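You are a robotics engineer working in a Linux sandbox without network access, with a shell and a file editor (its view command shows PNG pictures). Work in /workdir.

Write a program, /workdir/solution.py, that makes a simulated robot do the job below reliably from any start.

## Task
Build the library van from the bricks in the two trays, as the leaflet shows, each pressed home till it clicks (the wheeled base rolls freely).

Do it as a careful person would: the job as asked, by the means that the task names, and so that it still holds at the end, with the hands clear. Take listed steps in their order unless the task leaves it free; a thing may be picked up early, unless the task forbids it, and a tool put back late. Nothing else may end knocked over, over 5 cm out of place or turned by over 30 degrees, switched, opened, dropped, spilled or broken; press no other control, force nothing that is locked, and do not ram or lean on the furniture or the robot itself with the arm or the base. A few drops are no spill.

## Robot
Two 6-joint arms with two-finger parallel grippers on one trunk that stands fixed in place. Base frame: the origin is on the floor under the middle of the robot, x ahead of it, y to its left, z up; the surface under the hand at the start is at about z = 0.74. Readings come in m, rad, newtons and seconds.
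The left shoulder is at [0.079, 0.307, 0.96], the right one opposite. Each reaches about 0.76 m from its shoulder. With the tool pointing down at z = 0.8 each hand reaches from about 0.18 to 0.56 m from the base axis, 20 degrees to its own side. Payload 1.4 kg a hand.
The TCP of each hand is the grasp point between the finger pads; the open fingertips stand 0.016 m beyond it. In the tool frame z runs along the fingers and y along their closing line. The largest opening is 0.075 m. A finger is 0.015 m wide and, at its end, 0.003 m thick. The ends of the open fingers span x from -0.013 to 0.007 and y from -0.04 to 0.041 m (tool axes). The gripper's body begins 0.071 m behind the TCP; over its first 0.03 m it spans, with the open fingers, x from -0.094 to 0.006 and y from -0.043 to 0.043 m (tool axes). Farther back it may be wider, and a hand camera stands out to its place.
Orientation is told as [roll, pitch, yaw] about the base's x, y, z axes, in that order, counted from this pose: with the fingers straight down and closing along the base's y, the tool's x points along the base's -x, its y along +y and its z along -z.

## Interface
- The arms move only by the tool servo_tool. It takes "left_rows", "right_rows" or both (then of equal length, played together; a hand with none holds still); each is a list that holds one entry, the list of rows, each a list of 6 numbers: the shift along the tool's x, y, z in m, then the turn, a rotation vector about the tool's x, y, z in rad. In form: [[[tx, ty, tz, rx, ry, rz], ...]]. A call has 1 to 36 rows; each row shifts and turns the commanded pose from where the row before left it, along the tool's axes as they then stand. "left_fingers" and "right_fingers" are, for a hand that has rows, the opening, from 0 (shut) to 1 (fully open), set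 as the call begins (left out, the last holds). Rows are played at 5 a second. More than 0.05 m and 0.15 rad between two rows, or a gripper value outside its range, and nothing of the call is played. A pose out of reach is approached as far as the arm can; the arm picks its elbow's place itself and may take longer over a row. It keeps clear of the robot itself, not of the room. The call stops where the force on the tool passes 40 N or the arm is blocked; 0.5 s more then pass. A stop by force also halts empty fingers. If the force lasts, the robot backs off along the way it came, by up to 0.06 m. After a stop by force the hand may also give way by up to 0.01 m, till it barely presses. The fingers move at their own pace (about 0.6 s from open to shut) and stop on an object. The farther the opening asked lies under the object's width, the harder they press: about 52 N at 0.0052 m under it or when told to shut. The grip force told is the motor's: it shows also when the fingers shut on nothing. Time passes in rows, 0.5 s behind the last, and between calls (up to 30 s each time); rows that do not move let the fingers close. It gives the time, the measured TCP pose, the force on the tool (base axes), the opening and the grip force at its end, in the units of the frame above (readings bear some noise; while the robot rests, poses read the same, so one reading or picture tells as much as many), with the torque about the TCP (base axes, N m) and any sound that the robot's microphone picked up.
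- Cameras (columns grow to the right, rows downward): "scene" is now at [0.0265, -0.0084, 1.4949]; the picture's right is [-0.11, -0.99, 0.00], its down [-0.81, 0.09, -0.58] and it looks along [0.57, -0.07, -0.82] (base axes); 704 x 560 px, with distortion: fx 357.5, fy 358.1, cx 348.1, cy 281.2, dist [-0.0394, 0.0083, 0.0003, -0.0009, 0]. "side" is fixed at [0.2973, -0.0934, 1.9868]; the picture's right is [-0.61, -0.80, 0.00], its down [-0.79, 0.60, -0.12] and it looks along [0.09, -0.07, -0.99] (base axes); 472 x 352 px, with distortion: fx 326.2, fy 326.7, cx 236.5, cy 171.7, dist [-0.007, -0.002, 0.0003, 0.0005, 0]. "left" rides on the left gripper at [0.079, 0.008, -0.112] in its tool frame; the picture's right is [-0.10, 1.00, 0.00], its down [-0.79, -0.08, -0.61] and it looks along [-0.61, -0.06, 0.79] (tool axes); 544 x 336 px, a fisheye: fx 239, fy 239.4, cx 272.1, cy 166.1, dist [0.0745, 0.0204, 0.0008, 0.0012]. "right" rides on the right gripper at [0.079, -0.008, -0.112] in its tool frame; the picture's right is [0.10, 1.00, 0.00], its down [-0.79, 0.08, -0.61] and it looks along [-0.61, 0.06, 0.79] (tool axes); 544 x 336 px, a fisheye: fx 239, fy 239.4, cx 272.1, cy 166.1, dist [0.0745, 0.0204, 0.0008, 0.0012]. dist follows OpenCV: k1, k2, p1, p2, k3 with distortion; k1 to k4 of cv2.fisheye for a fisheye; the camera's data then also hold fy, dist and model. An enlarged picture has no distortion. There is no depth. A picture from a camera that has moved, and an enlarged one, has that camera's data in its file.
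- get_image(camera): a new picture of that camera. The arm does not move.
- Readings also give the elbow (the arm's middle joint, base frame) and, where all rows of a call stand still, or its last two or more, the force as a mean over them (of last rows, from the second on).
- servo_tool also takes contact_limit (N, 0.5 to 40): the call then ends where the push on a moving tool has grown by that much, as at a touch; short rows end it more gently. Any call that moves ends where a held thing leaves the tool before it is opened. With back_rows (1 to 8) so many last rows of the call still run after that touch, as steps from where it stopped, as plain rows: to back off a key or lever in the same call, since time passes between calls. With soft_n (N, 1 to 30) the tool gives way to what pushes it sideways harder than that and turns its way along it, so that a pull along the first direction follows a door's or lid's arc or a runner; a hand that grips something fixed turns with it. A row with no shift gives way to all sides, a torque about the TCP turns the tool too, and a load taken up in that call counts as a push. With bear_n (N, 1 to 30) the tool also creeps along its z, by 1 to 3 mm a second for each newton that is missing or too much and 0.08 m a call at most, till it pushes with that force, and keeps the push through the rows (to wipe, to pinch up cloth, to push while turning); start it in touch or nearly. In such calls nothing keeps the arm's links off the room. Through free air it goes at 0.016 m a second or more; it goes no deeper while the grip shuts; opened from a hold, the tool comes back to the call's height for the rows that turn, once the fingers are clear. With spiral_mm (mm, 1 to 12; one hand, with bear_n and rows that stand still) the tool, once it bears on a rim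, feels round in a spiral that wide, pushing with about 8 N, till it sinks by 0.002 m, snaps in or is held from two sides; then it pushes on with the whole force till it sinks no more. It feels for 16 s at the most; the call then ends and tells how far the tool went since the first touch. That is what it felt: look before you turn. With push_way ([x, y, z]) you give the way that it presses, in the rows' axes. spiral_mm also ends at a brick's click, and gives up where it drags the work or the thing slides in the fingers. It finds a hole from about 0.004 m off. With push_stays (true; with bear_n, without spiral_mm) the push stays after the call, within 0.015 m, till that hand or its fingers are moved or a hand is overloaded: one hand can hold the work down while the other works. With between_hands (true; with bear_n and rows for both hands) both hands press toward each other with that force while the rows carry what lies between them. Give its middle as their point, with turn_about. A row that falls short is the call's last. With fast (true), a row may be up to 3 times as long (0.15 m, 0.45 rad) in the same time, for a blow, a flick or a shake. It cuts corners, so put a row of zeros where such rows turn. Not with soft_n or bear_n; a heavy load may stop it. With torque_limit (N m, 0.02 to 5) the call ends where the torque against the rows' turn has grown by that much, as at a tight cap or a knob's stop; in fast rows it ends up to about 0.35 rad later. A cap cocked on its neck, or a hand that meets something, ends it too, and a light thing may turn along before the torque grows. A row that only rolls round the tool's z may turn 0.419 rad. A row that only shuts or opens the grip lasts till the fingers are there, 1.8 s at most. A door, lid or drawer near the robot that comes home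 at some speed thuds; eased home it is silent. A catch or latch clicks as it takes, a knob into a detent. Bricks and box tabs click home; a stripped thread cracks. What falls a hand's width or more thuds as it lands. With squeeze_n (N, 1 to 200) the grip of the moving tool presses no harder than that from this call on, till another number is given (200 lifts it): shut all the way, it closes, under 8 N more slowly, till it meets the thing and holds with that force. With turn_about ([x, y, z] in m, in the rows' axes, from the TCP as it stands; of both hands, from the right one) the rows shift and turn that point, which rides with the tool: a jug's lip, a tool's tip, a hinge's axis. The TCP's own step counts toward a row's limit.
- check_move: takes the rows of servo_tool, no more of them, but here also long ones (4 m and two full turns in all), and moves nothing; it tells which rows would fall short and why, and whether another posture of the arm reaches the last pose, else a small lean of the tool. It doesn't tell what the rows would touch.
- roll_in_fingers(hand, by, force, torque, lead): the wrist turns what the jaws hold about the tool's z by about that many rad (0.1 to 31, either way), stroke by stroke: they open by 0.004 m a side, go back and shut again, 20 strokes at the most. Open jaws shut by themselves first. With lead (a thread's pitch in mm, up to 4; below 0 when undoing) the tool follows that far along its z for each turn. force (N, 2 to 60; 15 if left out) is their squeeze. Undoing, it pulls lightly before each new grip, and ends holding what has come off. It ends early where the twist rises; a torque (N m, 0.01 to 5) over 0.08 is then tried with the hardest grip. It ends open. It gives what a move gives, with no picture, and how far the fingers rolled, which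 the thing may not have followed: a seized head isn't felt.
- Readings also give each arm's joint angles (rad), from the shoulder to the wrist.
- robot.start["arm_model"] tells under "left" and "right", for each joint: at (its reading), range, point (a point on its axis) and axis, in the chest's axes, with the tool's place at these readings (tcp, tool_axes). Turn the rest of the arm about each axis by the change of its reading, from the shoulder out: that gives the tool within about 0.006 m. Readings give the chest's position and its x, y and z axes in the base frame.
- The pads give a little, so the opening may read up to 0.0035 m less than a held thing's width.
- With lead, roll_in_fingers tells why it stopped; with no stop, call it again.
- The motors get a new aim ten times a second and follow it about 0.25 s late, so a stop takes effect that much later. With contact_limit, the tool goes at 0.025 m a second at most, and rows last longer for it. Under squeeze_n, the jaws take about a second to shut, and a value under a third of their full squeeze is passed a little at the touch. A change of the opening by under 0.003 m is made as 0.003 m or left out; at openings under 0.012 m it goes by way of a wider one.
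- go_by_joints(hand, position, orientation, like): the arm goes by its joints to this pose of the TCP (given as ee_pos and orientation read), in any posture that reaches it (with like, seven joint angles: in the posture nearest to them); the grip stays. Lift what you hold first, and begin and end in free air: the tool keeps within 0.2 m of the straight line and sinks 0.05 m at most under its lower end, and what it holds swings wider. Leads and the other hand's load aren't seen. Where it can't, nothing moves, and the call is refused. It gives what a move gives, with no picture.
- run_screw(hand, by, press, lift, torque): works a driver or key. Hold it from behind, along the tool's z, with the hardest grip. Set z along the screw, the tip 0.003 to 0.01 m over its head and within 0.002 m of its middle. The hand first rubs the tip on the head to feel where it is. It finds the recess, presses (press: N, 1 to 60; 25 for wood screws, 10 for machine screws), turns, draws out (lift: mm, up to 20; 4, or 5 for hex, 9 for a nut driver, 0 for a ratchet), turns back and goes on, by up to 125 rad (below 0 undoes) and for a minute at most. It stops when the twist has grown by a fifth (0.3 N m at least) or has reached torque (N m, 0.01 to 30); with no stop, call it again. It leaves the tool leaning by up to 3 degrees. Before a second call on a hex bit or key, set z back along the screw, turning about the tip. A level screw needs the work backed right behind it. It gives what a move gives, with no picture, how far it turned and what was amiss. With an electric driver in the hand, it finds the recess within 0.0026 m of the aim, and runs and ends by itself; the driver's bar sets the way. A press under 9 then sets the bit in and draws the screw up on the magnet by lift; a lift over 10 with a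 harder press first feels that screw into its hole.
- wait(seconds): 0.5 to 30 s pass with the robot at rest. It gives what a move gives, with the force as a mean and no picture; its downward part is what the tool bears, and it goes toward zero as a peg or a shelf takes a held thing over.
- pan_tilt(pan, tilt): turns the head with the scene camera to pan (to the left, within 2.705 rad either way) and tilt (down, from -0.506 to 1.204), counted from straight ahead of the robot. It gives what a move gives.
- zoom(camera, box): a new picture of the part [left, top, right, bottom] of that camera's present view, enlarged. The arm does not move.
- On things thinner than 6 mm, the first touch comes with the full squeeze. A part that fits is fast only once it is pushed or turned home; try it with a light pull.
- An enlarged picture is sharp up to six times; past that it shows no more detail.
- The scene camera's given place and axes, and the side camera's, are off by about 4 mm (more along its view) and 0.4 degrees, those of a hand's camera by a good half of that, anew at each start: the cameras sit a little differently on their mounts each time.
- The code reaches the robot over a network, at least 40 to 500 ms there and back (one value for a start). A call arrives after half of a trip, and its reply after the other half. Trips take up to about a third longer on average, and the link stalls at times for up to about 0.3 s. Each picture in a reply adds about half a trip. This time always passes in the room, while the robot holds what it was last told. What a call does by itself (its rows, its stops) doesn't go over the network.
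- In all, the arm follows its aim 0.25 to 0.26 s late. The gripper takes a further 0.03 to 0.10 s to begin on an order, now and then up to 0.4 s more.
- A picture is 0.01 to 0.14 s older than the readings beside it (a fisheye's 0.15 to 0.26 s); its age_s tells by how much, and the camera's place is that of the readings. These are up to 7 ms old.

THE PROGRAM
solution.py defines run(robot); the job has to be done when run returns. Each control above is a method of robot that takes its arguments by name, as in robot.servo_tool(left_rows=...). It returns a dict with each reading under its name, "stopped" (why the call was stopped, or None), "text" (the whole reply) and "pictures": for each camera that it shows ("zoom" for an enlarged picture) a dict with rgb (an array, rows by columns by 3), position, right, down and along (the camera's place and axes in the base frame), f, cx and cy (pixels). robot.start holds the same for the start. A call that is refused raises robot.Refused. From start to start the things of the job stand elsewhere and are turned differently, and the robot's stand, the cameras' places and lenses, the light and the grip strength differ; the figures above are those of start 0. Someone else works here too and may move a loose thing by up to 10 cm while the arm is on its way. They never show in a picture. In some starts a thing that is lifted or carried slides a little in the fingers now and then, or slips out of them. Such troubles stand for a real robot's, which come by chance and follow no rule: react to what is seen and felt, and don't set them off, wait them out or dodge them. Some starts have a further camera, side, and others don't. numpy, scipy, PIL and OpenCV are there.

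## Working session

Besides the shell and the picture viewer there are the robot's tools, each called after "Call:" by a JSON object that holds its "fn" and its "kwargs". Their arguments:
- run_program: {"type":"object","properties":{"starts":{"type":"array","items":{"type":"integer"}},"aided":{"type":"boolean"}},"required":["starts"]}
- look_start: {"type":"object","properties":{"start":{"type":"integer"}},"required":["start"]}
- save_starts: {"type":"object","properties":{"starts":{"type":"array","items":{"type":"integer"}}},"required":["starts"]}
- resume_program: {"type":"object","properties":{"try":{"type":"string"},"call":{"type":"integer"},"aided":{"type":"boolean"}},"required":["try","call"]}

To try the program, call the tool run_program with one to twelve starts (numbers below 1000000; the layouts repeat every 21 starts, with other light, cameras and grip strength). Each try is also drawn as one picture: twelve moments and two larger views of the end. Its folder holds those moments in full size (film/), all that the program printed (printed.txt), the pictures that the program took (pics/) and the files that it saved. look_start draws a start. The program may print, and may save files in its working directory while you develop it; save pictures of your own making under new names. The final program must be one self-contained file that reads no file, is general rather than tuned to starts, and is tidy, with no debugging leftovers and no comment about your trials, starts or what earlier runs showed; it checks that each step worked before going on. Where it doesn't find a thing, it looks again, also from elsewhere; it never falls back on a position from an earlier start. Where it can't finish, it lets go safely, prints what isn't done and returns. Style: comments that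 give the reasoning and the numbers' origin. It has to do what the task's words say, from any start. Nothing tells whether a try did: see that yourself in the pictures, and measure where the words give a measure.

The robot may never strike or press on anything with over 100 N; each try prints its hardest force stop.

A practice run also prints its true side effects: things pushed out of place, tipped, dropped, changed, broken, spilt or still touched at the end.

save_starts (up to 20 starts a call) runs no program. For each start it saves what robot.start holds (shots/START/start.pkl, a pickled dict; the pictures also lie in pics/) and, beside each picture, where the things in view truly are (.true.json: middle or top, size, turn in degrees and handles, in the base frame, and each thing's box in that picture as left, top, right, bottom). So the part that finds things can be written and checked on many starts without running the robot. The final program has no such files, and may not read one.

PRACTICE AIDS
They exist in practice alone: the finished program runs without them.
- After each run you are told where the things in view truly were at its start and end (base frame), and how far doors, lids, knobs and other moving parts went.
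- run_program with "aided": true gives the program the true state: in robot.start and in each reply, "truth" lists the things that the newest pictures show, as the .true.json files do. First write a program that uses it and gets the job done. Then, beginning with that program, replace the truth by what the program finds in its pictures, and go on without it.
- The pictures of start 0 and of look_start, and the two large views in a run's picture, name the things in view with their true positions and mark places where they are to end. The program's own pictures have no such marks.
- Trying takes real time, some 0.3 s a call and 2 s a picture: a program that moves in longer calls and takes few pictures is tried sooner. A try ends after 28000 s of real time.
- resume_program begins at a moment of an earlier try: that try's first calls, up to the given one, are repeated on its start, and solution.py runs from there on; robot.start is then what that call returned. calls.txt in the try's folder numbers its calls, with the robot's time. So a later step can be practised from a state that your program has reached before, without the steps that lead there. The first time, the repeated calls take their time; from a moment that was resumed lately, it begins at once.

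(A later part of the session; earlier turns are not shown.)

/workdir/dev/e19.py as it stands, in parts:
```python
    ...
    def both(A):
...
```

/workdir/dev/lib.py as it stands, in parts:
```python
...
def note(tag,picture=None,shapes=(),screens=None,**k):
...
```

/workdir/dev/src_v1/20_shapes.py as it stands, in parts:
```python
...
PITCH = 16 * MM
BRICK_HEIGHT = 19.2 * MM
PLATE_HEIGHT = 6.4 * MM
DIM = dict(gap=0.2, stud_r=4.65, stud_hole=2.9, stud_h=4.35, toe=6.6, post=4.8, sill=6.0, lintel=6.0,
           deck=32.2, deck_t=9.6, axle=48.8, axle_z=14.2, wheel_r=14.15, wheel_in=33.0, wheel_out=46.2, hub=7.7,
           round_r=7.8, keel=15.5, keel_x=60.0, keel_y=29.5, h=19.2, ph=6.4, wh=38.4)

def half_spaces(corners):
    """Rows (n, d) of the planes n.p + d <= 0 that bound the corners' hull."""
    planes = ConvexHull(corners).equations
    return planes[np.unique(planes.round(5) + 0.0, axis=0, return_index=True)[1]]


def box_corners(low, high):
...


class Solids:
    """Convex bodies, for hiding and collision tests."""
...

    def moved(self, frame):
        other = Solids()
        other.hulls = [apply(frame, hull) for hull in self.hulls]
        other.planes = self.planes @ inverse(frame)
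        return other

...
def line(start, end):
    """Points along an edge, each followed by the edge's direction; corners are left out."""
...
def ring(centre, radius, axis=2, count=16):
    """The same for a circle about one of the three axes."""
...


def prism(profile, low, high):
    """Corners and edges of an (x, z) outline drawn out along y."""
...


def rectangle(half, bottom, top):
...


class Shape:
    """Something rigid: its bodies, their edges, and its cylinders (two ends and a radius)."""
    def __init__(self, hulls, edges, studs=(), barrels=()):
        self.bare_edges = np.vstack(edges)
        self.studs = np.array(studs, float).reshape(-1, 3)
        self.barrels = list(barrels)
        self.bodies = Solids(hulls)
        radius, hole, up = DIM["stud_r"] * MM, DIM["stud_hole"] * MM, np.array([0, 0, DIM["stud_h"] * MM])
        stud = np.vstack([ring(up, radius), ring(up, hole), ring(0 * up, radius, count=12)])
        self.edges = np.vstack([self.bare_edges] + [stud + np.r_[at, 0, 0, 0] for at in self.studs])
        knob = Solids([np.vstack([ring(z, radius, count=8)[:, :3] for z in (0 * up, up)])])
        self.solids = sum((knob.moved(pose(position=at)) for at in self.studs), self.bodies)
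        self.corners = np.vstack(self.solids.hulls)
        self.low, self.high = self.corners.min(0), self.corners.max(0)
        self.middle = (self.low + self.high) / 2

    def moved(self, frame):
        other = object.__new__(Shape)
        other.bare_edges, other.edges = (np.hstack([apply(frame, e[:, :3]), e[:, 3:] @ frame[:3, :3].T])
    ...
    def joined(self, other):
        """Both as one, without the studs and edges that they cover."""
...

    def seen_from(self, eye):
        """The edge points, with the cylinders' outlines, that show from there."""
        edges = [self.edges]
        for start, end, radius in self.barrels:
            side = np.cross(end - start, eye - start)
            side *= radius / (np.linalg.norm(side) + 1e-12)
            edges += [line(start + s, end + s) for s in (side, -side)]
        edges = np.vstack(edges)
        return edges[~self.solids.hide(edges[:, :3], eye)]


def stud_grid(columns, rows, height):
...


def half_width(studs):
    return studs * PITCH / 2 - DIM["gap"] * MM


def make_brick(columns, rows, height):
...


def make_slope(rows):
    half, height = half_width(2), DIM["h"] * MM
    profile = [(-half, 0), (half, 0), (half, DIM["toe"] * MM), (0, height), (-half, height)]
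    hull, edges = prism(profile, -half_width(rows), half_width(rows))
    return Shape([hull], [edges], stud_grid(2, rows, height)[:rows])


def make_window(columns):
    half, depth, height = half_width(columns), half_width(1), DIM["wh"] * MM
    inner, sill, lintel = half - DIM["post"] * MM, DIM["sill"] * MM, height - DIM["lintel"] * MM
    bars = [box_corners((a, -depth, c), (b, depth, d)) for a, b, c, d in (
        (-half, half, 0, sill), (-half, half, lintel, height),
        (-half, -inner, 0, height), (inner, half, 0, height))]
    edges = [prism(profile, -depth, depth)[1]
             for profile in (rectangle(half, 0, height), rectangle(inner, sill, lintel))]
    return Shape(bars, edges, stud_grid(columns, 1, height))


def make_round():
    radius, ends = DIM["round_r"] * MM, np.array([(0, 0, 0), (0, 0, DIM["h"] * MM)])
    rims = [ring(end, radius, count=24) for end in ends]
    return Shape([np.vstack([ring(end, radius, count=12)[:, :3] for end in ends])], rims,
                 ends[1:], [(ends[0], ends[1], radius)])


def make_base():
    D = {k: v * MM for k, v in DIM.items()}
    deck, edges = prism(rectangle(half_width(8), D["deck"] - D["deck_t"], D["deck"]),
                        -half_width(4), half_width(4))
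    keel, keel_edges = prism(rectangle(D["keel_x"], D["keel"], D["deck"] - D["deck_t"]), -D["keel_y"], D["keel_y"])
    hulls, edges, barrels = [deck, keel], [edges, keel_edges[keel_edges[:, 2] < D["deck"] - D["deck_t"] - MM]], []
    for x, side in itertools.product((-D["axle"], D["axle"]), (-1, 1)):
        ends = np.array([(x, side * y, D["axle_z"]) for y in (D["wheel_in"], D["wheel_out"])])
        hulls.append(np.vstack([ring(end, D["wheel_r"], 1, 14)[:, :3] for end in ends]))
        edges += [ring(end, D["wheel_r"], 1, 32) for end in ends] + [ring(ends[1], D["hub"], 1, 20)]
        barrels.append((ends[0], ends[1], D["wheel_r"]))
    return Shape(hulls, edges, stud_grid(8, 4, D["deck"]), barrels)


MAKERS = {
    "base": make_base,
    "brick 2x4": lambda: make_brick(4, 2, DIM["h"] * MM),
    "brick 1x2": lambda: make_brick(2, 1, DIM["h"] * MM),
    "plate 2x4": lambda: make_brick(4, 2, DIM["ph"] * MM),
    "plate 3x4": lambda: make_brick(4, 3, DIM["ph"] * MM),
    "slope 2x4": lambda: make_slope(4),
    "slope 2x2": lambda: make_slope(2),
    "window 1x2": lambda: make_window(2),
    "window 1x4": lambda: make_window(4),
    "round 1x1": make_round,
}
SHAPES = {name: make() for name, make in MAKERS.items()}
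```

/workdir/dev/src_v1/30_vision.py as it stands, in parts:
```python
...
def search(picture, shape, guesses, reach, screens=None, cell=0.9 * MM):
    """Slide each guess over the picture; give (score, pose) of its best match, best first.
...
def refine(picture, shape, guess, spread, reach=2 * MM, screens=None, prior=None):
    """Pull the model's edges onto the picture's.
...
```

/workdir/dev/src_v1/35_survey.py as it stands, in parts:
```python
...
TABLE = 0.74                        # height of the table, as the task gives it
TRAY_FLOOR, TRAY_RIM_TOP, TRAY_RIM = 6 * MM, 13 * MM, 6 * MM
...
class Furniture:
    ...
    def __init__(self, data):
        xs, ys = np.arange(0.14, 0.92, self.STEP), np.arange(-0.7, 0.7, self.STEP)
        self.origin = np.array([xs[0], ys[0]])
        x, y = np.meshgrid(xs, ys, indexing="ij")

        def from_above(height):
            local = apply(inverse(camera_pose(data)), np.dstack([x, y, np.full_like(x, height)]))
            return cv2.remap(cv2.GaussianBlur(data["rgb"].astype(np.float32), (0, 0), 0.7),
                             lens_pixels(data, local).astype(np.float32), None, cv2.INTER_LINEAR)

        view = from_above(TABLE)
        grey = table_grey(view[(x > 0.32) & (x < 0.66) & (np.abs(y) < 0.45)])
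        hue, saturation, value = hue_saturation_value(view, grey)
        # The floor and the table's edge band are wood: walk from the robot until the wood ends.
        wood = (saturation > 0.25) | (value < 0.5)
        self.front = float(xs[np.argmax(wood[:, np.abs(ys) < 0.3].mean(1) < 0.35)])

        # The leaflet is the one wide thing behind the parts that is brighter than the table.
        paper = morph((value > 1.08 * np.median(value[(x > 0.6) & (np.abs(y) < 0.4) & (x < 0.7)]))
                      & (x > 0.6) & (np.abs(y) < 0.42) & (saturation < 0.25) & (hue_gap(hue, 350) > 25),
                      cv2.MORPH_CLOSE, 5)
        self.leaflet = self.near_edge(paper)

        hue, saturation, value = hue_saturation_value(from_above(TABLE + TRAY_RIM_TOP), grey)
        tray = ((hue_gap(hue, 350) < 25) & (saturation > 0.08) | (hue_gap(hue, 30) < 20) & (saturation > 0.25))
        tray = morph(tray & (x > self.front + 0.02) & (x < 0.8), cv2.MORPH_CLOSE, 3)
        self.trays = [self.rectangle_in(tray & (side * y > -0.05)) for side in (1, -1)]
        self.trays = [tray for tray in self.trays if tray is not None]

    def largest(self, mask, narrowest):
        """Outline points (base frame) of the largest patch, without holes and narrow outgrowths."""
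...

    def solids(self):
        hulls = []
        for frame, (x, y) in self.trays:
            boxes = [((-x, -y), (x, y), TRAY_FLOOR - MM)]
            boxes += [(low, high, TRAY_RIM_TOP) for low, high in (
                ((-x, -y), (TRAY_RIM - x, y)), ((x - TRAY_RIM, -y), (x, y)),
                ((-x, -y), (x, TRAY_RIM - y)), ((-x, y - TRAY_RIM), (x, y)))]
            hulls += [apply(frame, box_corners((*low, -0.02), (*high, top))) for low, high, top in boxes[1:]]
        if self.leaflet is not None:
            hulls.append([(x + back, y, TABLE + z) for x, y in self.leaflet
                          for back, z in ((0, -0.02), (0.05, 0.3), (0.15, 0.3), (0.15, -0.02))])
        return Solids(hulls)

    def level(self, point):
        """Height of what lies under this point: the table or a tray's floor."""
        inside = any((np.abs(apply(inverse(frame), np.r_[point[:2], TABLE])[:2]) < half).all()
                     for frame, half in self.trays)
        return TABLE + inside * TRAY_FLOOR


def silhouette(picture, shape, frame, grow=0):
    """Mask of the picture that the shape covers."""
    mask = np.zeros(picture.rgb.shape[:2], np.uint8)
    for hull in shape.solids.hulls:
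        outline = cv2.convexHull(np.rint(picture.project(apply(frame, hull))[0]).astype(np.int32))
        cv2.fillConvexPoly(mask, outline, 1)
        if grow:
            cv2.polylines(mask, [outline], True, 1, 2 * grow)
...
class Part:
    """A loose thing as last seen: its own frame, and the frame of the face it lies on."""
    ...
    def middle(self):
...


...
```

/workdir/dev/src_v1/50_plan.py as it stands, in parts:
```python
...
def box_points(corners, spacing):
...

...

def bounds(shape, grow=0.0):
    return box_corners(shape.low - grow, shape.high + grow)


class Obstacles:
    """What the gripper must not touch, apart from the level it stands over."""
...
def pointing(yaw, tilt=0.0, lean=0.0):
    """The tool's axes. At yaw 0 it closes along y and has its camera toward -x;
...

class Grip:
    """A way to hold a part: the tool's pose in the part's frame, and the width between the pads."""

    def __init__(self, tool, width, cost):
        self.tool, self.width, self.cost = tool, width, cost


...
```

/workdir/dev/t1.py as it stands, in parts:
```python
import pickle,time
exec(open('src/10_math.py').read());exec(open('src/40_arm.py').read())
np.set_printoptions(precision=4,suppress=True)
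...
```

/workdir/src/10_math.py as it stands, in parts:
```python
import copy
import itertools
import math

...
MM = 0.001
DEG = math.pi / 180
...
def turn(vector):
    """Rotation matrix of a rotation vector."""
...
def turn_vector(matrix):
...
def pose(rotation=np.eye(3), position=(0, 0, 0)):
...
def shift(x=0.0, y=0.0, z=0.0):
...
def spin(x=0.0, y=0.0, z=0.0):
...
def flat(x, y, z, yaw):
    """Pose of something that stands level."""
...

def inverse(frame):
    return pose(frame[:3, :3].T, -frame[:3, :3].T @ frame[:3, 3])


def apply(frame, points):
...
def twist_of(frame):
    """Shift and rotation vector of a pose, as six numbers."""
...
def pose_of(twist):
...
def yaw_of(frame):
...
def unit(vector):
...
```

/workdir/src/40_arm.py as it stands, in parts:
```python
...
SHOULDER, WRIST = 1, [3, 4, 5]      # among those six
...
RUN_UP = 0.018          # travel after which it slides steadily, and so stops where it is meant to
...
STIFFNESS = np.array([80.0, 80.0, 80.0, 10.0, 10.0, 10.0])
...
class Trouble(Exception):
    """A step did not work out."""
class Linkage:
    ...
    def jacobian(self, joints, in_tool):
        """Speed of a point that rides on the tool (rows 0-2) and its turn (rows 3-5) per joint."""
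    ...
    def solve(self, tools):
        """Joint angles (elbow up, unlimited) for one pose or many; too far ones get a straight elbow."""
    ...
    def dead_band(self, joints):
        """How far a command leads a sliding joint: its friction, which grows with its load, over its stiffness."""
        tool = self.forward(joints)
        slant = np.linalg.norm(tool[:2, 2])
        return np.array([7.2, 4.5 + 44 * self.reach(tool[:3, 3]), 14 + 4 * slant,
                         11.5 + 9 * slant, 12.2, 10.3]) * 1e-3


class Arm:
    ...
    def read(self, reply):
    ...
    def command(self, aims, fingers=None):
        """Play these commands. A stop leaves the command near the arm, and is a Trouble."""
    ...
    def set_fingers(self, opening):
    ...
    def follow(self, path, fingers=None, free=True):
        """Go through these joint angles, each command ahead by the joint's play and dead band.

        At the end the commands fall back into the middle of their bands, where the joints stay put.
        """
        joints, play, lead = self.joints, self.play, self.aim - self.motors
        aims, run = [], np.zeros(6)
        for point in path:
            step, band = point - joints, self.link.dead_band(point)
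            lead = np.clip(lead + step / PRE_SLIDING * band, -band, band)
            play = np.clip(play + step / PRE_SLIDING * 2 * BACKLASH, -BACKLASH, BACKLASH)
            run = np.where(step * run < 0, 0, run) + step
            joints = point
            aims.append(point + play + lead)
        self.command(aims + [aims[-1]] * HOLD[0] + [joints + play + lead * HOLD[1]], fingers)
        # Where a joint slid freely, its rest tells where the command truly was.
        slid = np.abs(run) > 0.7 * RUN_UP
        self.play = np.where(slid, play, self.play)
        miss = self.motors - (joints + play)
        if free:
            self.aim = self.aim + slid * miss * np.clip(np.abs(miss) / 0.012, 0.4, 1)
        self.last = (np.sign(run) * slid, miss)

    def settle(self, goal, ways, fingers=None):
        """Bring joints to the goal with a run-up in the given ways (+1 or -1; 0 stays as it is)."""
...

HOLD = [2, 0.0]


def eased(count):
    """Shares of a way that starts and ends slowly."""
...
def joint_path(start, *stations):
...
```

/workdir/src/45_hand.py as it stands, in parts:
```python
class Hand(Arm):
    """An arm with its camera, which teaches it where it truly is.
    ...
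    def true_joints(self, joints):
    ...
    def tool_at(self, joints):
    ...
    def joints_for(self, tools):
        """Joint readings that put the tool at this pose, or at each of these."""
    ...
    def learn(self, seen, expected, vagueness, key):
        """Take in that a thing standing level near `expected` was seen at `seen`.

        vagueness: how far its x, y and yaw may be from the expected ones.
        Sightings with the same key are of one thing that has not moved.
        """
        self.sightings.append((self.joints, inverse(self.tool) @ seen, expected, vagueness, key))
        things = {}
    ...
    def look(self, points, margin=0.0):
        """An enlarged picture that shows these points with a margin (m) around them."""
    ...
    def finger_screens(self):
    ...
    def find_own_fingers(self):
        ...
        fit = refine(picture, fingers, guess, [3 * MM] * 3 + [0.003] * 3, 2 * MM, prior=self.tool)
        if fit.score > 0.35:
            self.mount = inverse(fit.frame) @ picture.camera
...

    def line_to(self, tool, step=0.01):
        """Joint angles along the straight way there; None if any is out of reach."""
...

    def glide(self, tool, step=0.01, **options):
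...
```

```bash
cd /workdir && python - <<'EOF'
s=open('src/20_shapes.py').read()
a=s.index('DIM = dict(');b=s.index('\n\n\ndef half_spaces')
s=s[:a]+'''SIDE_GAP = 0.2 * MM                 # each side stands this far inside the grid
STUD_RADIUS, STUD_BORE, STUD_HEIGHT = 4.65 * MM, 2.9 * MM, 4.35 * MM
TOE_HEIGHT = 6.6 * MM               # of a sloped brick's low end
WINDOW_POST, WINDOW_BAR = 4.8 * MM, 6 * MM
ROUND_RADIUS = 7.8 * MM
DECK_TOP, DECK_BOTTOM = 32.2 * MM, 22.6 * MM
KEEL = np.array([60, 29.5, 15.5]) * MM      # the block under the deck: half length, half width, underside
AXLE, AXLE_HEIGHT = 48.8 * MM, 14.2 * MM
WHEEL_RADIUS, HUB_RADIUS, WHEEL_FACES = 14.15 * MM, 7.7 * MM, (33 * MM, 46.2 * MM)'''+s[b:]
s=s.replace('''        radius, hole, up = DIM["stud_r"] * MM, DIM["stud_hole"] * MM, np.array([0, 0, DIM["stud_h"] * MM])
        stud = np.vstack([ring(up, radius), ring(up, hole), ring(0 * up, radius, count=12)])
''','''        up = np.array([0, 0, STUD_HEIGHT])
        stud = np.vstack([ring(up, STUD_RADIUS), ring(up, STUD_BORE), ring(0 * up, STUD_RADIUS, count=12)])
''').replace("ring(z, radius, count=8)","ring(z, STUD_RADIUS, count=8)")
s=s.replace('''        self.middle = (self.low + self.high) / 2

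    def moved''','''        self.middle = (self.low + self.high) / 2
        self.box = Solids([box_corners(self.low, self.high)])

    def moved''')
a=s.index('    def moved(self, frame):\n        other = object');b=s.index('    def seen_from')
s=s[:a]+'''    def joined(self, other, frame):
        """This with the other set on it at that pose, less the studs and edges that get covered."""
        added = other.bodies.moved(frame)
        studs = np.vstack([self.studs[added.distance(self.studs + (0, 0, 2 * MM)) > 0], apply(frame, other.studs)])
        edges = [self.bare_edges[added.distance(self.bare_edges[:, :3]) > 0.45 * MM],
                 np.hstack([apply(frame, other.bare_edges[:, :3]), other.bare_edges[:, 3:] @ frame[:3, :3].T])]
        barrels = [(apply(frame, start), apply(frame, end), radius) for start, end, radius in other.barrels]
        return Shape(self.bodies.hulls + added.hulls, edges, studs, self.barrels + barrels)

'''+s[b:]
s=s.replace('DIM["gap"] * MM','SIDE_GAP').replace('DIM["toe"] * MM','TOE_HEIGHT').replace('DIM["h"] * MM','BRICK_HEIGHT').replace('DIM["ph"] * MM','PLATE_HEIGHT').replace('DIM["wh"] * MM','2 * BRICK_HEIGHT')
s=s.replace('half - DIM["post"] * MM, DIM["sill"] * MM, height - DIM["lintel"] * MM','half - WINDOW_POST, WINDOW_BAR, height - WINDOW_BAR')
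a=s.index('def make_round');
s=s[:a]+'''def make_round():
    ends = np.array([(0, 0, 0), (0, 0, BRICK_HEIGHT)])
    hull = np.vstack([ring(end, ROUND_RADIUS, count=12)[:, :3] for end in ends])
    return Shape([hull], [ring(end, ROUND_RADIUS, count=24) for end in ends], ends[1:], [(*ends, ROUND_RADIUS)])


def make_base():
    deck, deck_edges = prism(rectangle(half_width(8), DECK_BOTTOM, DECK_TOP), -half_width(4), half_width(4))
    keel, keel_edges = prism(rectangle(KEEL[0], KEEL[2], DECK_BOTTOM), -KEEL[1], KEEL[1])
    hulls, edges, barrels = [deck, keel], [deck_edges, keel_edges[keel_edges[:, 2] < DECK_BOTTOM - MM]], []
    for x, side in itertools.product((-AXLE, AXLE), (-1, 1)):
        ends = np.array([(x, side * y, AXLE_HEIGHT) for y in WHEEL_FACES])
        hulls.append(np.vstack([ring(end, WHEEL_RADIUS, 1, 14)[:, :3] for end in ends]))
        edges += [ring(end, WHEEL_RADIUS, 1, 32) for end in ends] + [ring(ends[1], HUB_RADIUS, 1, 20)]
        barrels.append((*ends, WHEEL_RADIUS))
    return Shape(hulls, edges, stud_grid(8, 4, DECK_TOP), barrels)


SHAPES = {
    "base": make_base(),
    "brick 2x4": make_brick(4, 2, BRICK_HEIGHT),
    "brick 1x2": make_brick(2, 1, BRICK_HEIGHT),
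    "plate 2x4": make_brick(4, 2, PLATE_HEIGHT),
    "plate 3x4": make_brick(4, 3, PLATE_HEIGHT),
    "slope 2x4": make_slope(4),
    "slope 2x2": make_slope(2),
    "window 1x2": make_window(2),
    "window 1x4": make_window(4),
    "round 1x1": make_round(),
}


def symmetries(kind):
    """The turns about its upright axis that leave a part as it is."""
    step = 15 if kind == "round 1x1" else 360 if kind.startswith("slope") else 180
    return [spin(z=angle * DEG) for angle in range(0, 360, step)]


# ---------------------------------------------------------------------------
# The leaflet
# ---------------------------------------------------------------------------

class Slot:
    """A part's place on the base: in studs from its middle toward the front (u)
    and the left (v), in plates over the deck, and its yaw in degrees."""

    def __init__(self, colour, kind, u, v, level, yaw):
        self.colour, self.kind, self.u, self.v = colour, kind, u, v
        self.frame = flat(u * PITCH, v * PITCH, DECK_TOP + level * PLATE_HEIGHT, yaw * DEG)

    def __str__(self):
        return f"{self.colour} {self.kind} at ({self.u}, {self.v})"


# The steps as the leaflet on the table pictures them.
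LEAFLET = [
    [Slot("teal", "brick 2x4", -2, v, 0, 0) for v in (-1, 1)],
    [Slot("teal", "brick 2x4", 1, 0, 0, 90), Slot("teal", "slope 2x4", 3, 0, 0, 0)],
    [Slot(colour, "brick 1x2", i - 2.5, 0, 3, 90) for i, colour in enumerate(("red", "yellow", "blue"))],
    [Slot(colour, "brick 1x2", i - 2.5, 0, 6, 90) for i, colour in enumerate(("green", "purple", "orange"))],
    [Slot("white", "window 1x2", 1, v, 3, 0) for v in (-1.5, 1.5)],
    [Slot("white", "window 1x4", u, 0, 3, 90) for u in (-3.5, 2.5)],
    [Slot("teal", "plate 2x4", -2, v, 9, 0) for v in (-1, 1)] + [Slot("white", "plate 3x4", 1.5, 0, 9, 90)],
    [Slot("yellow", "slope 2x2", -3, 0, 10, 0), Slot("yellow", "slope 2x2", -1, 0, 10, 180),
     Slot("orange", "round 1x1", 1.5, -0.5, 10, 0)],
]
'''
open('src/20_shapes.py','w').write(s)

s=open('src/10_math.py').read()
s=s.replace("import copy\n","import copy\nimport functools\n")
open('src/10_math.py','w').write(s)

s=open('src/40_arm.py').read()
s=s.replace("np.array([7.2, 4.5 + 44 * self.reach(tool[:3, 3]), 14 + 4 * slant,\n                         11.5 + 9 * slant, 12.2, 10.3])","np.array([8.5, 5.5 + 44 * self.reach(tool[:3, 3]), 13.5 + 4 * slant,\n                         12.8 + 9 * slant, 13.4, 11.5])")
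s=s.replace("[aims[-1]] * HOLD[0] + [joints + play + lead * HOLD[1]]","[aims[-1]] * 2 + [joints + play]").replace("HOLD = [2, 0.0]\n\n\n","")
s=s.replace("np.clip(np.abs(miss) / 0.012, 0.4, 1)\n        self.last = (np.sign(run) * slid, miss)","np.clip(np.abs(miss) / 0.016, 0.25, 1)")
open('src/40_arm.py','w').write(s)

s=open('src/45_hand.py').read()
a=s.index('    def line_to')
s=s[:a]+'''    def glide(self, tool, step=0.008, **options):
        """Go there in a straight line."""
        start = self.tool
        way, rotation = tool[:3, 3] - start[:3, 3], turn_vector(tool[:3, :3] @ start[:3, :3].T)
        count = int(max(np.linalg.norm(way) / step, np.linalg.norm(rotation) / 0.08)) + 2
        path = self.joints_for(np.array([pose(turn(rotation * t) @ start[:3, :3], start[:3, 3] + way * t)
                                         for t in eased(count)]))
        if self.link.slack(path[-1]) < -0.02:
            raise Trouble(f"the {self.name} arm does not reach that far")
        self.follow(path, **options)

    def poise(self, tool, bound_for, fingers=None):
        """Settle at a pose, each joint coming from the side that it will go on from."""
        goal = self.joints_for(tool)
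        if self.link.slack(goal) < 0:
            raise Trouble(f"the {self.name} arm does not reach that far")
        ways = np.where(self.joints_for(bound_for) > goal, 1, -1)
        self.settle(goal, ways, fingers)
'''
s=s.replace("self.sightings.append((self.joints, inverse(self.tool) @ seen, expected, vagueness, key))",
"self.sightings = self.sightings[-39:] + [(self.joints, inverse(self.tool) @ seen, expected, vagueness, key)]")
s=s.replace("if fit.score > 0.35:","if fit.score > 0.2:")
open('src/45_hand.py','w').write(s)

s=open('src/35_survey.py').read()
s=s.replace('''        self.trays = [tray for tray in self.trays if tray is not None]
''','''        self.trays = [tray for tray in self.trays if tray is not None]
        self.solids = self.make_solids()
''').replace("def solids(self):","def make_solids(self):")
a=s.index("            boxes = [((-x, -y), (x, y), TRAY_FLOOR");b=s.index("        if self.leaflet is not None:\n            hulls")
s=s[:a]+'''            rims = (((-x, -y), (TRAY_RIM - x, y)), ((x - TRAY_RIM, -y), (x, y)),
                    ((-x, -y), (x, TRAY_RIM - y)), ((-x, y - TRAY_RIM), (x, y)))
            hulls += [apply(frame, box_corners((*low, -0.02), (*high, TRAY_RIM_TOP))) for low, high in rims]
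'''+s[b:]
open('src/35_survey.py','w').write(s)

s=open('src/50_plan.py').read()
s=s.replace('''def bounds(shape, grow=0.0):
    return box_corners(shape.low - grow, shape.high + grow)


''','')
a=s.index('class Grip:')
s=s[:a]+'''def squared(hold, shape):
    """A part's pose in the tool's axes once the pads have pressed it flat and into their middle."""
    axis = np.abs(hold[1, :3]).argmax()
    normal = hold[:3, axis] * np.sign(hold[1, axis])
    rotation = turn(unit(np.cross(normal, (0, 1, 0))) * math.acos(min(1.0, normal[1])))
    pivot = np.array([0, 0, FINGERTIP - 5 * MM])
    hold = shift(*pivot) @ pose(rotation) @ shift(*-pivot) @ hold
    return shift(y=-apply(hold, shape.bodies.hulls[0].mean(0) * (0, 0, 1) + shape.middle * (1, 1, 0))[1]) @ hold


class Grip:
    """A way to take a part: the tool's pose in the part's frame, and the width between the pads."""

    def __init__(self, tool, width, cost):
        self.tool, self.width, self.cost = tool, width, cost


@functools.lru_cache(maxsize=None)
def grips_for(kind, tilts=(0, 15, -15, 25, 35, 45), leans=(0, 10, -10, 18, -18), skews=(0, 15, -15),
              offsets=(0, 8, -8, 16, -16)):
    """Grips on two opposite upright faces, the cheapest first (angles in degrees, offsets in mm)."""
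    shape = SHAPES[kind]
    body = np.vstack(shape.bodies.hulls[:1] if kind == "base" else shape.bodies.hulls)
    size, sloped, grips = np.ptp(body, axis=0), kind.startswith("slope"), []
    for quarter in range(0, 360, 15 if kind == "round 1x1" else 90):
        length, width = size[:2] if quarter % 180 == 0 else size[1::-1]
        by_toe = sloped and quarter % 180 > 0
        top = TOE_HEIGHT if by_toe else body[:, 2].max()
        face = turn((0, 0, quarter * DEG))
        for tilt, lean, skew, offset in itertools.product(tilts, leans, skews, offsets):
            cost = abs(tilt) / 30 + abs(lean) / 5 + abs(skew) / 7 + abs(offset) / 15 + 2 * by_toe
            tilt, lean, skew, offset = tilt * DEG, lean * DEG, skew * DEG, offset * MM
            span = width / math.cos(skew) + min(length, 0.025) * abs(math.tan(skew))
            span = span * math.cos(lean) + min(size[2], 0.015) * abs(math.sin(lean))
            if span > 0.0665 or abs(offset) > max(0, length / 2 - 4.5 * MM - 4 * MM * sloped):
                continue
            # The tips go 11 mm down a brick's faces, which keeps them 4 mm over the studs
            # that it is set among; beside a plate they go down to what it lies on.
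            lowest = FINGER_FRONT * abs(math.sin(tilt)) + (span / 2 + 8 * MM) * abs(math.sin(lean))
            depth = (18 if kind.startswith("window") else 13 if kind == "base" else 11) * MM
            rise = width / 2 * abs(math.tan(lean))      # of the upper finger over the middle
            height = max(lowest, top - depth - rise)
            if top - height - rise * math.cos(lean) < (6 if lean else 2) * MM:
                continue
            # The pad's middle lies behind the tip, and a little away from the camera.
            under = min(top - height, depth)
            tip = (offset + under * (0.5 * math.tan(tilt) - 0.08),
                   (top - height - min(size[2], under) / 2) * math.tan(lean), height)
            tip = face @ tip - (4 * MM * (sloped and not by_toe), 0, 0)
            axes = pointing(quarter * DEG + skew, tilt, lean)
            grips.append(Grip(pose(axes, tip) @ shift(z=-FINGERTIP), span, cost))
    return sorted(grips, key=lambda grip: grip.cost)


def upright_grips(kind):
    return grips_for(kind, (0,), (0,), (0,), (0, 2.5, -2.5, 8, -8))
'''
open('src/50_plan.py','w').write(s)
EOF
cat > src/60_work.py <<'EOF'


# ---------------------------------------------------------------------------
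# Handling single parts
# ---------------------------------------------------------------------------

PARKED = np.array([-0.5, -0.1, 1.62, 1.3, 1.57, 0])     # either arm; clear of the head's view
FIRST_LOOK, LAST_LOOK = 0.055, 0.026    # how far behind its grip the tool stands when it looks
LEAST_ROOM = 2.5 * MM                   # beside a finger: the arm stops within about 1.5 mm


class Bench:
    """The table with what is on it, and the two hands that work there."""

    def __init__(self, robot):
        self.robot = robot
        self.hands = [Hand(robot, name) for name in ("left", "right")]
        self.furniture, self.van, self.parts = None, None, []

    def obstacles(self, *ignored, loose=True):
        solids = self.furniture.solids
        for part in self.parts:
            if part not in ignored and (loose or part is self.van):
                solids += (part.shape.solids if part is self.van else part.shape.box).moved(part.frame)
        return Obstacles(solids)

    @staticmethod
    def raised(hand, joints, height):
        """Joint angles that hold the tool as these do, but at least that high and, if need be, nearer."""
        tool = hand.tool_at(joints)
        inward = (hand.link.points[0] - tool[:3, 3]) * (1, 1, 0)
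        tool = shift(z=max(0, TABLE + height - tool[2, 3])) @ tool
        lifted = hand.joints_for(np.array([shift(*inward * share) @ tool for share in np.arange(0, 0.5, 0.03)]))
        reached = hand.link.slack(lifted) > 0.01
        return lifted[reached.argmax()] if reached.any() else joints - (0, 2 * height, 0, 0, 0, 0)

    @staticmethod
    def way_room(hand, path, obstacles):
        room, load = np.inf, box_points(hand.held.shape.box.hulls[0], 0.008) if hand.held else None
        for joints in path:
            tool = hand.tool_at(joints)
            room = min(room, obstacles.room(tool, hand.opening if hand.held else FULL_OPENING),
                       tool[2, 3] - FINGERTIP - TABLE)
            if hand.held:
                points = apply(tool @ hand.hold, load)
                room = min(room, obstacles.distance(points).min(), points[:, 2].min() - TABLE)
        return room

    def travel(self, hand, goal, fingers=None):
        """Go to these joint angles by the lowest of a few ways that keeps clear."""
        for other in self.hands:
            if other is not hand and np.abs(goal - PARKED).max() > 0.05:
                self.park(other)
        start, obstacles = hand.joints, self.obstacles(hand.held)
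        enough = min(0.018, 0.8 * self.way_room(hand, [start, goal], obstacles))
        routes = [[]] + [[self.raised(hand, start, height), self.raised(hand, goal, height)]
                         for height in (0.09, 0.12, 0.16, 0.2)]
        routes.append([routes[-1][0], np.r_[(start[0] + goal[0]) / 2, PARKED[1:5], (start[5] + goal[5]) / 2],
                       routes[-1][1]])
        ways = []
        for stations in routes:
            path = joint_path(start, *stations, goal)
            fine = np.linspace(np.array([start] + path[:-1]), np.array(path), 3)[1:].reshape(-1, 6)
            ways.append((self.way_room(hand, fine, obstacles), path))
            if ways[-1][0] >= enough:
                break
        room, path = max(ways, key=lambda way: way[0])
        note("travel", hand=hand.name, route=len(ways), room=room * 1e3)
        hand.follow(path, fingers)

    def park(self, hand):
        if np.abs(hand.joints - PARKED).max() > 0.05:
            if self.furniture is None:
                hand.follow(joint_path(hand.joints, PARKED))
            else:
                self.travel(hand, PARKED)

    def screens(self, hand, target):
        """All that may hide the target from the hand's camera."""
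        solids = hand.finger_screens()
        for part in self.parts:
            if part not in (target, hand.held) and np.linalg.norm(part.middle - target.middle) < 0.13:
                solids += part.shape.bodies.moved(part.frame)
        if hand.held:
            solids += hand.held.shape.solids.moved(hand.tool @ hand.hold)
        return solids

    def locate(self, hand, part, reach):
        """Find a part near its last place in a close-up, and note where it is."""
        rough = len(hand.sightings) < 2     # the hand's errors are still unknown
        reach = max(reach, 0.025 * rough)
        picture = hand.look(apply(part.frame, part.shape.corners), reach)
        screens = self.screens(hand, part)
        guesses = [shift(z=dz) @ turned(part.frame, yaw * DEG)
                   for yaw in ((-8, -4, 0, 4, 8) if reach > 8 * MM else (0,))
                   for dz in ((-0.01, 0, 0.01) if rough else (-0.003, 0, 0.003))]
        spread = [0.01] * 3 + [0.1] * 3 if rough else [0.005] * 3 + [0.02, 0.02, 0.1]
        fits = [refine(picture, part.shape, guess, spread, 3 * MM, screens)
                for _, guess in search(picture, part.shape, guesses, reach, screens)[:4]]
        fit = max(fits, key=lambda fit: fit.score, default=Fit(part.frame))
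        fit = refine(picture, part.shape, fit.frame, spread, 1.2 * MM, screens)
        note("locate", hand=hand.name, part=str(part), score=fit.score, miss=inverse(part.frame) @ fit.frame,
             picture=picture, shapes=[(part.shape, fit.frame)], screens=screens)
        if fit.score < (0.18 if part is self.van else 0.25):
            raise Trouble(f"the {part} is not where it was")
        if part.seen_as is None:
            part.seen_as = (self.furniture.settled(part.shape, part.frame), (5 * MM, 5 * MM, 1.0), object())
        part.frame = hand.learn(fit.frame, *part.seen_as)

    @staticmethod
    def opening_for(tool, width, obstacles):
        """The opening that leaves the fingers most room on both sides, and that room."""
        best = (-1, 0)
        for gap in (7 * MM, 4.5 * MM, 3 * MM):
            opening = min(FULL_OPENING, width + 2 * gap)
            room = obstacles.room(tool, opening)
            if room > 0:
                room = min(room, *(obstacles.room(tool @ shift(z=-back), opening) for back in (0.02, 0.045)))
            best = max(best, (min(room, (opening - width) / 2), opening))
            if room > gap:
                break
        return best[::-1]

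    def pick(self, hand, part, grip):
        note("PICK", hand=hand.name, part=str(part), cost=grip.cost, reach=float(hand.link.reach(part.middle)))
        self.travel(hand, hand.joints_for(part.frame @ grip.tool @ shift(z=-FIRST_LOOK)), FULL_OPENING)
        self.locate(hand, part, 0.015)
        opening, room = self.opening_for(part.frame @ grip.tool, grip.width, self.obstacles(part))
        for attempt in range(6):
            tool = part.frame @ grip.tool
            hand.poise(tool @ shift(z=-LAST_LOOK), tool, opening)
            self.locate(hand, part, 5 * MM)
            miss = twist_of(inverse(part.frame @ grip.tool) @ hand.tool)
            note("  above", miss=pose_of(miss), room=room * 1e3)
            if np.abs(miss[:2]).max() < (1.2 + 0.3 * attempt) * MM:
                break
        # Down along the tool, with the joints that have no part in that left alone.
        tool = part.frame @ grip.tool
        low = apply(grip.tool, (0, 0, FINGERTIP))[2] < 3 * MM
        hand.glide(hand.tool @ shift(z=1.5 * MM * low - miss[2]), step=0.006, free=not low)
        note("  at grip", miss=inverse(tool) @ hand.tool, force=hand.force)
        hand.set_fingers(0)
        note("  shut", miss=inverse(tool) @ hand.tool, force=hand.force, opening=hand.opening)
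        hold, part.seen_as = inverse(hand.tool) @ part.frame, None
        hand.held, hand.hold = part, squared(hold, part.shape)
        hand.span = np.ptp(apply(hand.hold, part.shape.bodies.hulls[0 if part is self.van else -1])[:, 1])
        if hand.opening < 8 * MM:
            raise Trouble(f"the fingers missed the {part}")
        up = shift(z=0.03) @ hand.tool
        hand.glide(up if hand.slack(up) > 0.01 else hand.tool @ shift(z=-0.04))
        self.check_hold(hand, hold)

    def check_hold(self, hand, *other_holds):
        """See how the part sits in the fingers."""
        part, guess = hand.held, hand.tool @ hand.hold
        picture = hand.look(apply(guess, part.shape.corners), 6 * MM)
        screens = hand.finger_screens()
        guesses = [guess] + [hand.tool @ hold for hold in other_holds]
        guesses += [match for _, match in search(picture, part.shape, guesses, 9 * MM, screens)]
        spread = [0.004] * 3 + [0.05] * 3
        fit = max((refine(picture, part.shape, guess, spread, 3 * MM, screens) for guess in guesses),
                  key=lambda fit: fit.score)
        fit = refine(picture, part.shape, fit.frame, spread, 1.2 * MM, screens)
        note("hold", score=fit.score, miss=inverse(guess) @ fit.frame, picture=picture, opening=hand.opening,
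             shapes=[(part.shape, fit.frame)], screens=screens, hold=hand.hold, keep=(part.kind, hand.tool))
        if fit.score < 0.18:
            raise Trouble(f"the {part} does not sit in the fingers as it should")
        hand.hold = inverse(hand.tool) @ fit.frame

    def put_down(self, hand, frame):
        part = hand.held
        note("PUT", hand=hand.name, part=str(part), at=frame)
        tool = frame @ inverse(hand.hold)
        above = shift(z=0.025) @ tool
        self.travel(hand, hand.joints_for(above if hand.slack(above) > 0 else tool @ shift(z=-0.035)))
        self.check_hold(hand)
        tool = frame @ inverse(hand.hold)
        # The aim lies 3 mm under the surface, as the height is only known that well.
        hand.glide(shift(z=-3 * MM) @ tool, step=0.005, free=False)
        note("  down", miss=inverse(tool) @ hand.tool, force=hand.force)
        part.frame = self.furniture.settled(part.shape, hand.tool @ hand.hold)
        self.let_go(hand, self.opening_for(hand.tool, hand.opening, self.obstacles(part))[0])
        self.locate(hand, part, 9 * MM)

    @staticmethod
    def let_go(hand, opening):
        hand.held = None
        hand.set_fingers(opening)
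        hand.glide(hand.tool @ shift(z=-0.045))
EOF
cat > src/70_fetch.py <<'EOF'


# ---------------------------------------------------------------------------
# Moving parts to where they are needed
# ---------------------------------------------------------------------------

HANDY_REACH = 0.35      # from its shoulder, an arm is steadiest about here
# Half length and width of the patch kept free for the van: room to roll, and for the fingers.
SITE = np.array([0.105, 0.07])


def ease(hand, tools):
    """Slack (rad) left at these poses and on the way back from them; under 0 they won't do."""
    return np.minimum(hand.slack(tools) - 0.06, hand.slack(tools @ shift(z=-FIRST_LOOK)) - 0.02)


class Porter(Bench):
    """Plans which hand takes a part by which grip, and where it sets it down."""

    def __init__(self, robot):
        super().__init__(robot)
        self.builder = None     # the hand that mounts the parts
        self.site = None        # where the van is to stand

    def ways_to_take(self, part, hands, grips, obstacles):
        """(cost, hand, grip) of the ways that are in reach and have room, the best first."""
        tools = part.frame @ np.array([grip.tool for grip in grips])
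        ways = [(grip.cost + 0.06 / (slack + 0.04), hand, grip)
                for hand in hands for grip, slack in zip(grips, ease(hand, tools)) if slack > 0]
        for cost, hand, grip in sorted(ways, key=lambda way: way[0])[:250]:
            room = self.opening_for(part.frame @ grip.tool, grip.width, obstacles)[1]
            if room > LEAST_ROOM:
                yield cost + max(0, 1 - room / (5 * MM)) * 3, hand, grip

    def on_site(self, points, margin=0.0):
        return (np.abs(apply(inverse(self.site), points)[..., :2]) < SITE + margin).all(-1)

    def free_places(self, part, obstacles, shunned=None):
        """Upright poses on the table or in a tray with room around them, and what each costs."""
        spots = np.array([(x, y, TABLE + 9 * MM) for x in np.arange(self.furniture.front + 0.035, 0.6, 0.015)
                          for y in np.arange(-0.42, 0.421, 0.015)])
        radius = np.linalg.norm(part.shape.corners[:, :2], axis=1).max()
        spare = np.minimum(obstacles.distance(spots, 0.08), spots[:, 0] - self.furniture.front - 0.01) - radius
        fit = (spare > 5 * MM) & ~self.on_site(spots, 0.6 * radius)
        if shunned is not None:
            fit &= np.linalg.norm(spots[:, None, :2] - shunned[:, :2], axis=2).min(1) > 0.06 + radius
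        spots, spare = spots[fit], spare[fit]
        costs = (np.abs(self.builder.link.reach(spots) - HANDY_REACH) / 0.07) ** 2 - np.minimum(spare, 0.025) / 0.012
        costs += np.linalg.norm(spots - part.middle, axis=1) / 0.4
        yaws = np.array([spin(z=yaw * DEG) for yaw in range(0, 360, 15)])
        places = np.array([shift(x, y, self.furniture.level((x, y))) for x, y, _ in spots]).reshape(-1, 1, 4, 4) @ yaws
        return places.reshape(-1, 4, 4), np.repeat(costs, len(yaws))

    def places_for_builder(self, part, grips, obstacles):
        """The free places from which the builder reaches the part with one of these grips."""
        places, costs = self.free_places(part, obstacles)
        slack = np.max([ease(self.builder, places @ grip.tool) for grip in grips[:8]], 0)
        fit = slack > 0.02
        return places[fit], costs[fit] + 0.06 / (slack[fit] + 0.02)

    def plan_carry(self, part, ways, places, costs, obstacles, grips_after=None):
        """The best (hand, grip, place) that has room at the place, also for one of the grips after."""
        plans = []
        for cost, hand, grip in ways:
            tool = inverse(squared(inverse(grip.tool), part.shape))
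            slack = ease(hand, places @ tool)
            totals = np.where(slack > 0, cost + costs + 0.03 / (np.abs(slack) + 0.02), np.inf)
            plans += [(totals[i], hand, grip, places[i], tool) for i in np.argsort(totals)[:25] if slack[i] > 0]
        for _, hand, grip, place, tool in sorted(plans, key=lambda plan: plan[0])[:150]:
            if self.opening_for(place @ tool, grip.width, obstacles)[1] < LEAST_ROOM + MM:
                continue
            there = Part(part.kind, part.colour, place)
            if grips_after is None or any(self.ways_to_take(there, [self.builder], grips_after, obstacles)):
                return hand, grip, place
        return None

    def some_ways(self, part, obstacles):
        """A choice of ways to take a part, with each hand that can."""
        return [way for hand in self.hands
                for way in itertools.islice(self.ways_to_take(part, [hand], grips_for(part.kind), obstacles), 30)]

    def carry(self, part, plan):
        hand, grip, place = plan
        self.pick(hand, part, grip)
        if hand.slack(place @ inverse(hand.hold)) > 0.02:
            self.put_down(hand, place)
        else:
            self.set_aside(hand)

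    def set_aside(self, hand, grips_after=None):
        """Set the held part down wherever its hold allows, best where the builder can take it anew."""
        part, obstacles = hand.held, self.obstacles(hand.held)
        way = [(0, hand, Grip(inverse(hand.hold), hand.opening, 0))]
        plan = grips_after and self.plan_carry(part, way, *self.places_for_builder(part, grips_after, obstacles),
                                               obstacles, grips_after)
        plan = plan or self.plan_carry(part, way, *self.free_places(part, obstacles), obstacles)
        if not plan:
            raise Trouble(f"there is no room to set the {part} down")
        self.put_down(hand, plan[2])

    def in_the_way(self, part, tools, width):
        """The other loose parts that the gripper would come near at these poses."""
        return [other for other in self.parts if other not in (part, self.van)
                and any(self.opening_for(tool, width, Obstacles(other.shape.box.moved(other.frame)))[1]
                        < LEAST_ROOM + 1.5 * MM for tool in tools)]

    def clear_away(self, part, shunned, depth=0):
        """Move a part to some place that is off the site and away from these points."""
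        obstacles = self.obstacles(part)
        plan = self.plan_carry(part, self.some_ways(part, obstacles),
                               *self.free_places(part, obstacles, shunned), obstacles)
        if plan:
            return self.carry(part, plan)
        if depth < 2:
            for _, _, grip in self.some_ways(part, self.obstacles(part, loose=False))[:1]:
                for other in self.in_the_way(part, [part.frame @ grip.tool], grip.width)[:1]:
                    return self.clear_away(other, np.vstack([shunned, part.middle]), depth + 1)
        raise Trouble(f"the {part} cannot be moved out of the way")

    def bring(self, part, targets, grips_after=None):
        """One move that gets a part to one of its targets, or makes that easier.

        targets(obstacles) gives places and their costs.
        """
        obstacles = self.obstacles(part)
        ways = self.some_ways(part, obstacles)
        plan = self.plan_carry(part, ways, *targets(obstacles), obstacles, grips_after)
        if plan:
            return self.carry(part, plan)
        # Would it work without the other loose parts? Then one of them has to go.
        fixed = self.obstacles(part, loose=False)
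        plan = self.plan_carry(part, self.some_ways(part, fixed), *targets(fixed), fixed, grips_after)
        if plan:
            _, grip, place = plan
            near = [other for other in self.parts if other not in (part, self.van)
                    and np.linalg.norm((other.frame - place)[:2, 3]) < 0.1]
            near.sort(key=lambda other: np.linalg.norm((other.frame - place)[:2, 3]))
            for other in (near if ways else self.in_the_way(part, [part.frame @ grip.tool], grip.width))[:1]:
                return self.clear_away(other, np.array([part.middle, place[:3, 3]]))
        # Else halfway: to where a hand can take it from straight above.
        plan = self.plan_carry(part, ways, *self.free_places(part, obstacles, part.middle[None]), obstacles)
        if plan:
            return self.carry(part, plan)
        raise Trouble(f"no hand can take the {part}")

    def choose_site(self):
        """Pick the builder and the van's place.

        The van stands across that arm's reach. The arm comes down on an arc, and
        so pushes sideways on the wheels, where they do not roll.
        """
        furniture, fixed, sites = self.furniture, Obstacles(self.furniture.solids), []
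        loose = np.array([part.middle for part in self.parts if part is not self.van]).reshape(-1, 3)
        outline = box_points(box_corners((-0.08, -0.047, 5 * MM), (0.08, 0.047, 6 * MM)), 0.01)
        for hand, x, y in itertools.product(self.hands, np.arange(0.28, 0.52, 0.01), np.arange(-0.2, 0.201, 0.01)):
            shoulder = hand.link.points[0]
            reach = hand.link.reach(np.array([x, y, 0]))
            self.site = flat(x, y, TABLE, math.atan2(y - shoulder[1], x - shoulder[0]) + math.pi / 2)
            points = apply(self.site, outline)
            if (not 0.3 < reach < 0.47 or furniture.level((x, y)) > TABLE
                    or points[:, 0].min() < furniture.front + 0.02 or fixed.distance(points).min() < 5 * MM):
                continue
            # Parts on the site or out of this hand's reach cost a move each, and
            # the middle is needed for handing parts over.
            moves = self.on_site(loose, 0.015).sum() + 0.5 * (hand.link.reach(loose) > 0.48).sum()
            cost = ((reach - HANDY_REACH) / 0.04) ** 2 + 0.6 * moves - y * np.sign(shoulder[1]) / 0.03
            sites.append((cost, hand, self.site))
        if not sites:
            raise Trouble("there is no room for the van")
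        _, self.builder, self.site = min(sites, key=lambda site: site[0])
        note("SITE", hand=self.builder.name, site=self.site, reach=float(self.builder.link.reach(self.site[:3, 3])))

    def van_stands_well(self):
        miss = inverse(self.site) @ self.van.frame
        return abs(miss[0, 3]) < 0.03 and abs(miss[1, 3]) < 0.02 and abs(miss[1, 0]) < math.sin(9 * DEG)

    def prepare_site(self):
        """One move toward having the van alone on its site; False if it is there already."""
        for part in sorted(self.parts, key=lambda part: np.linalg.norm(part.middle - self.site[:3, 3])):
            if part is not self.van and self.on_site(apply(part.frame, part.shape.corners), -8 * MM).any():
                self.clear_away(part, self.site[None, :3, 3])
                return True
        if self.van_stands_well():
            return False
        self.bring(self.van, lambda _: (np.array([self.site, self.site @ spin(z=math.pi)]), np.zeros(2)))
        return True
EOF
cat > src/80_mount.py <<'EOF'


# ---------------------------------------------------------------------------
# Mounting
# ---------------------------------------------------------------------------

HOVER = 4 * MM          # over the studs' tops, while the part is lined up
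TOUCH = 3.8 * MM        # a part's height over its seat where it meets the studs
CATCH = 0.4 * MM        # how far off a part may be and still find the studs


class Aim:
    """Where to set a part, given that the pictures may be a little off and where it has missed.

    The pictures err most along the camera's view, which is the tool's x.
    """

    def __init__(self, view):
        steps = np.arange(-1.5, 1.51, 0.1) * MM
        self.errors = np.array(list(itertools.product(steps, steps)))
        along, across = self.errors @ view, self.errors @ (view[1], -view[0])
        spread = (along / (0.3 * MM)) ** 2 + (across / (0.15 * MM)) ** 2
        self.weights = (1 + spread / 4) ** -3
        self.update()

    def catches(self, spots):
        distance = np.linalg.norm(spots[..., None, :] - self.errors, axis=-1)
        return 1 / (1 + np.exp(np.minimum((distance - CATCH) / (0.07 * MM), 50)))

    def update(self):
        chances = self.catches(self.errors) @ self.weights
        self.spot, self.best = self.errors[chances.argmax()], chances.max()

    def promise(self, spot):
        """The chance at this spot as a share of the best chance."""
        return self.catches(spot) @ self.weights / self.best

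    def missed(self, spot):
        self.weights = self.weights * (1 - 0.85 * self.catches(spot))
        self.update()


class Builder(Porter):
    """Sets the parts on the van."""

    def room_to_mount(self, slot, tool, width):
        """Room for the gripper, with the tool at this pose in the slot's frame."""
        tool = self.van.frame @ slot.frame @ tool
        if self.builder.slack(tool) < 0.08:
            return -1.0
        obstacles = Obstacles(self.van.shape.solids.moved(self.van.frame))
        return min(obstacles.room(tool @ shift(z=-back), opening)
                   for back in (0, 0.015) for opening in (width, min(FULL_OPENING, width + 6 * MM)))

    def grips_to_mount(self, slot):
        """The grips with which a part can go into its slot."""
        grips = []
        for grip in upright_grips(slot.kind):
            room = self.room_to_mount(slot, grip.tool, grip.width)
            if room > 1.2 * MM:
                cost = grip.cost + max(0, 4 - room / MM)
                grips += [Grip(symmetry @ grip.tool, grip.width, cost) for symmetry in symmetries(slot.kind)]
        return sorted(grips, key=lambda grip: grip.cost)

    def hold_will_do(self, slot):
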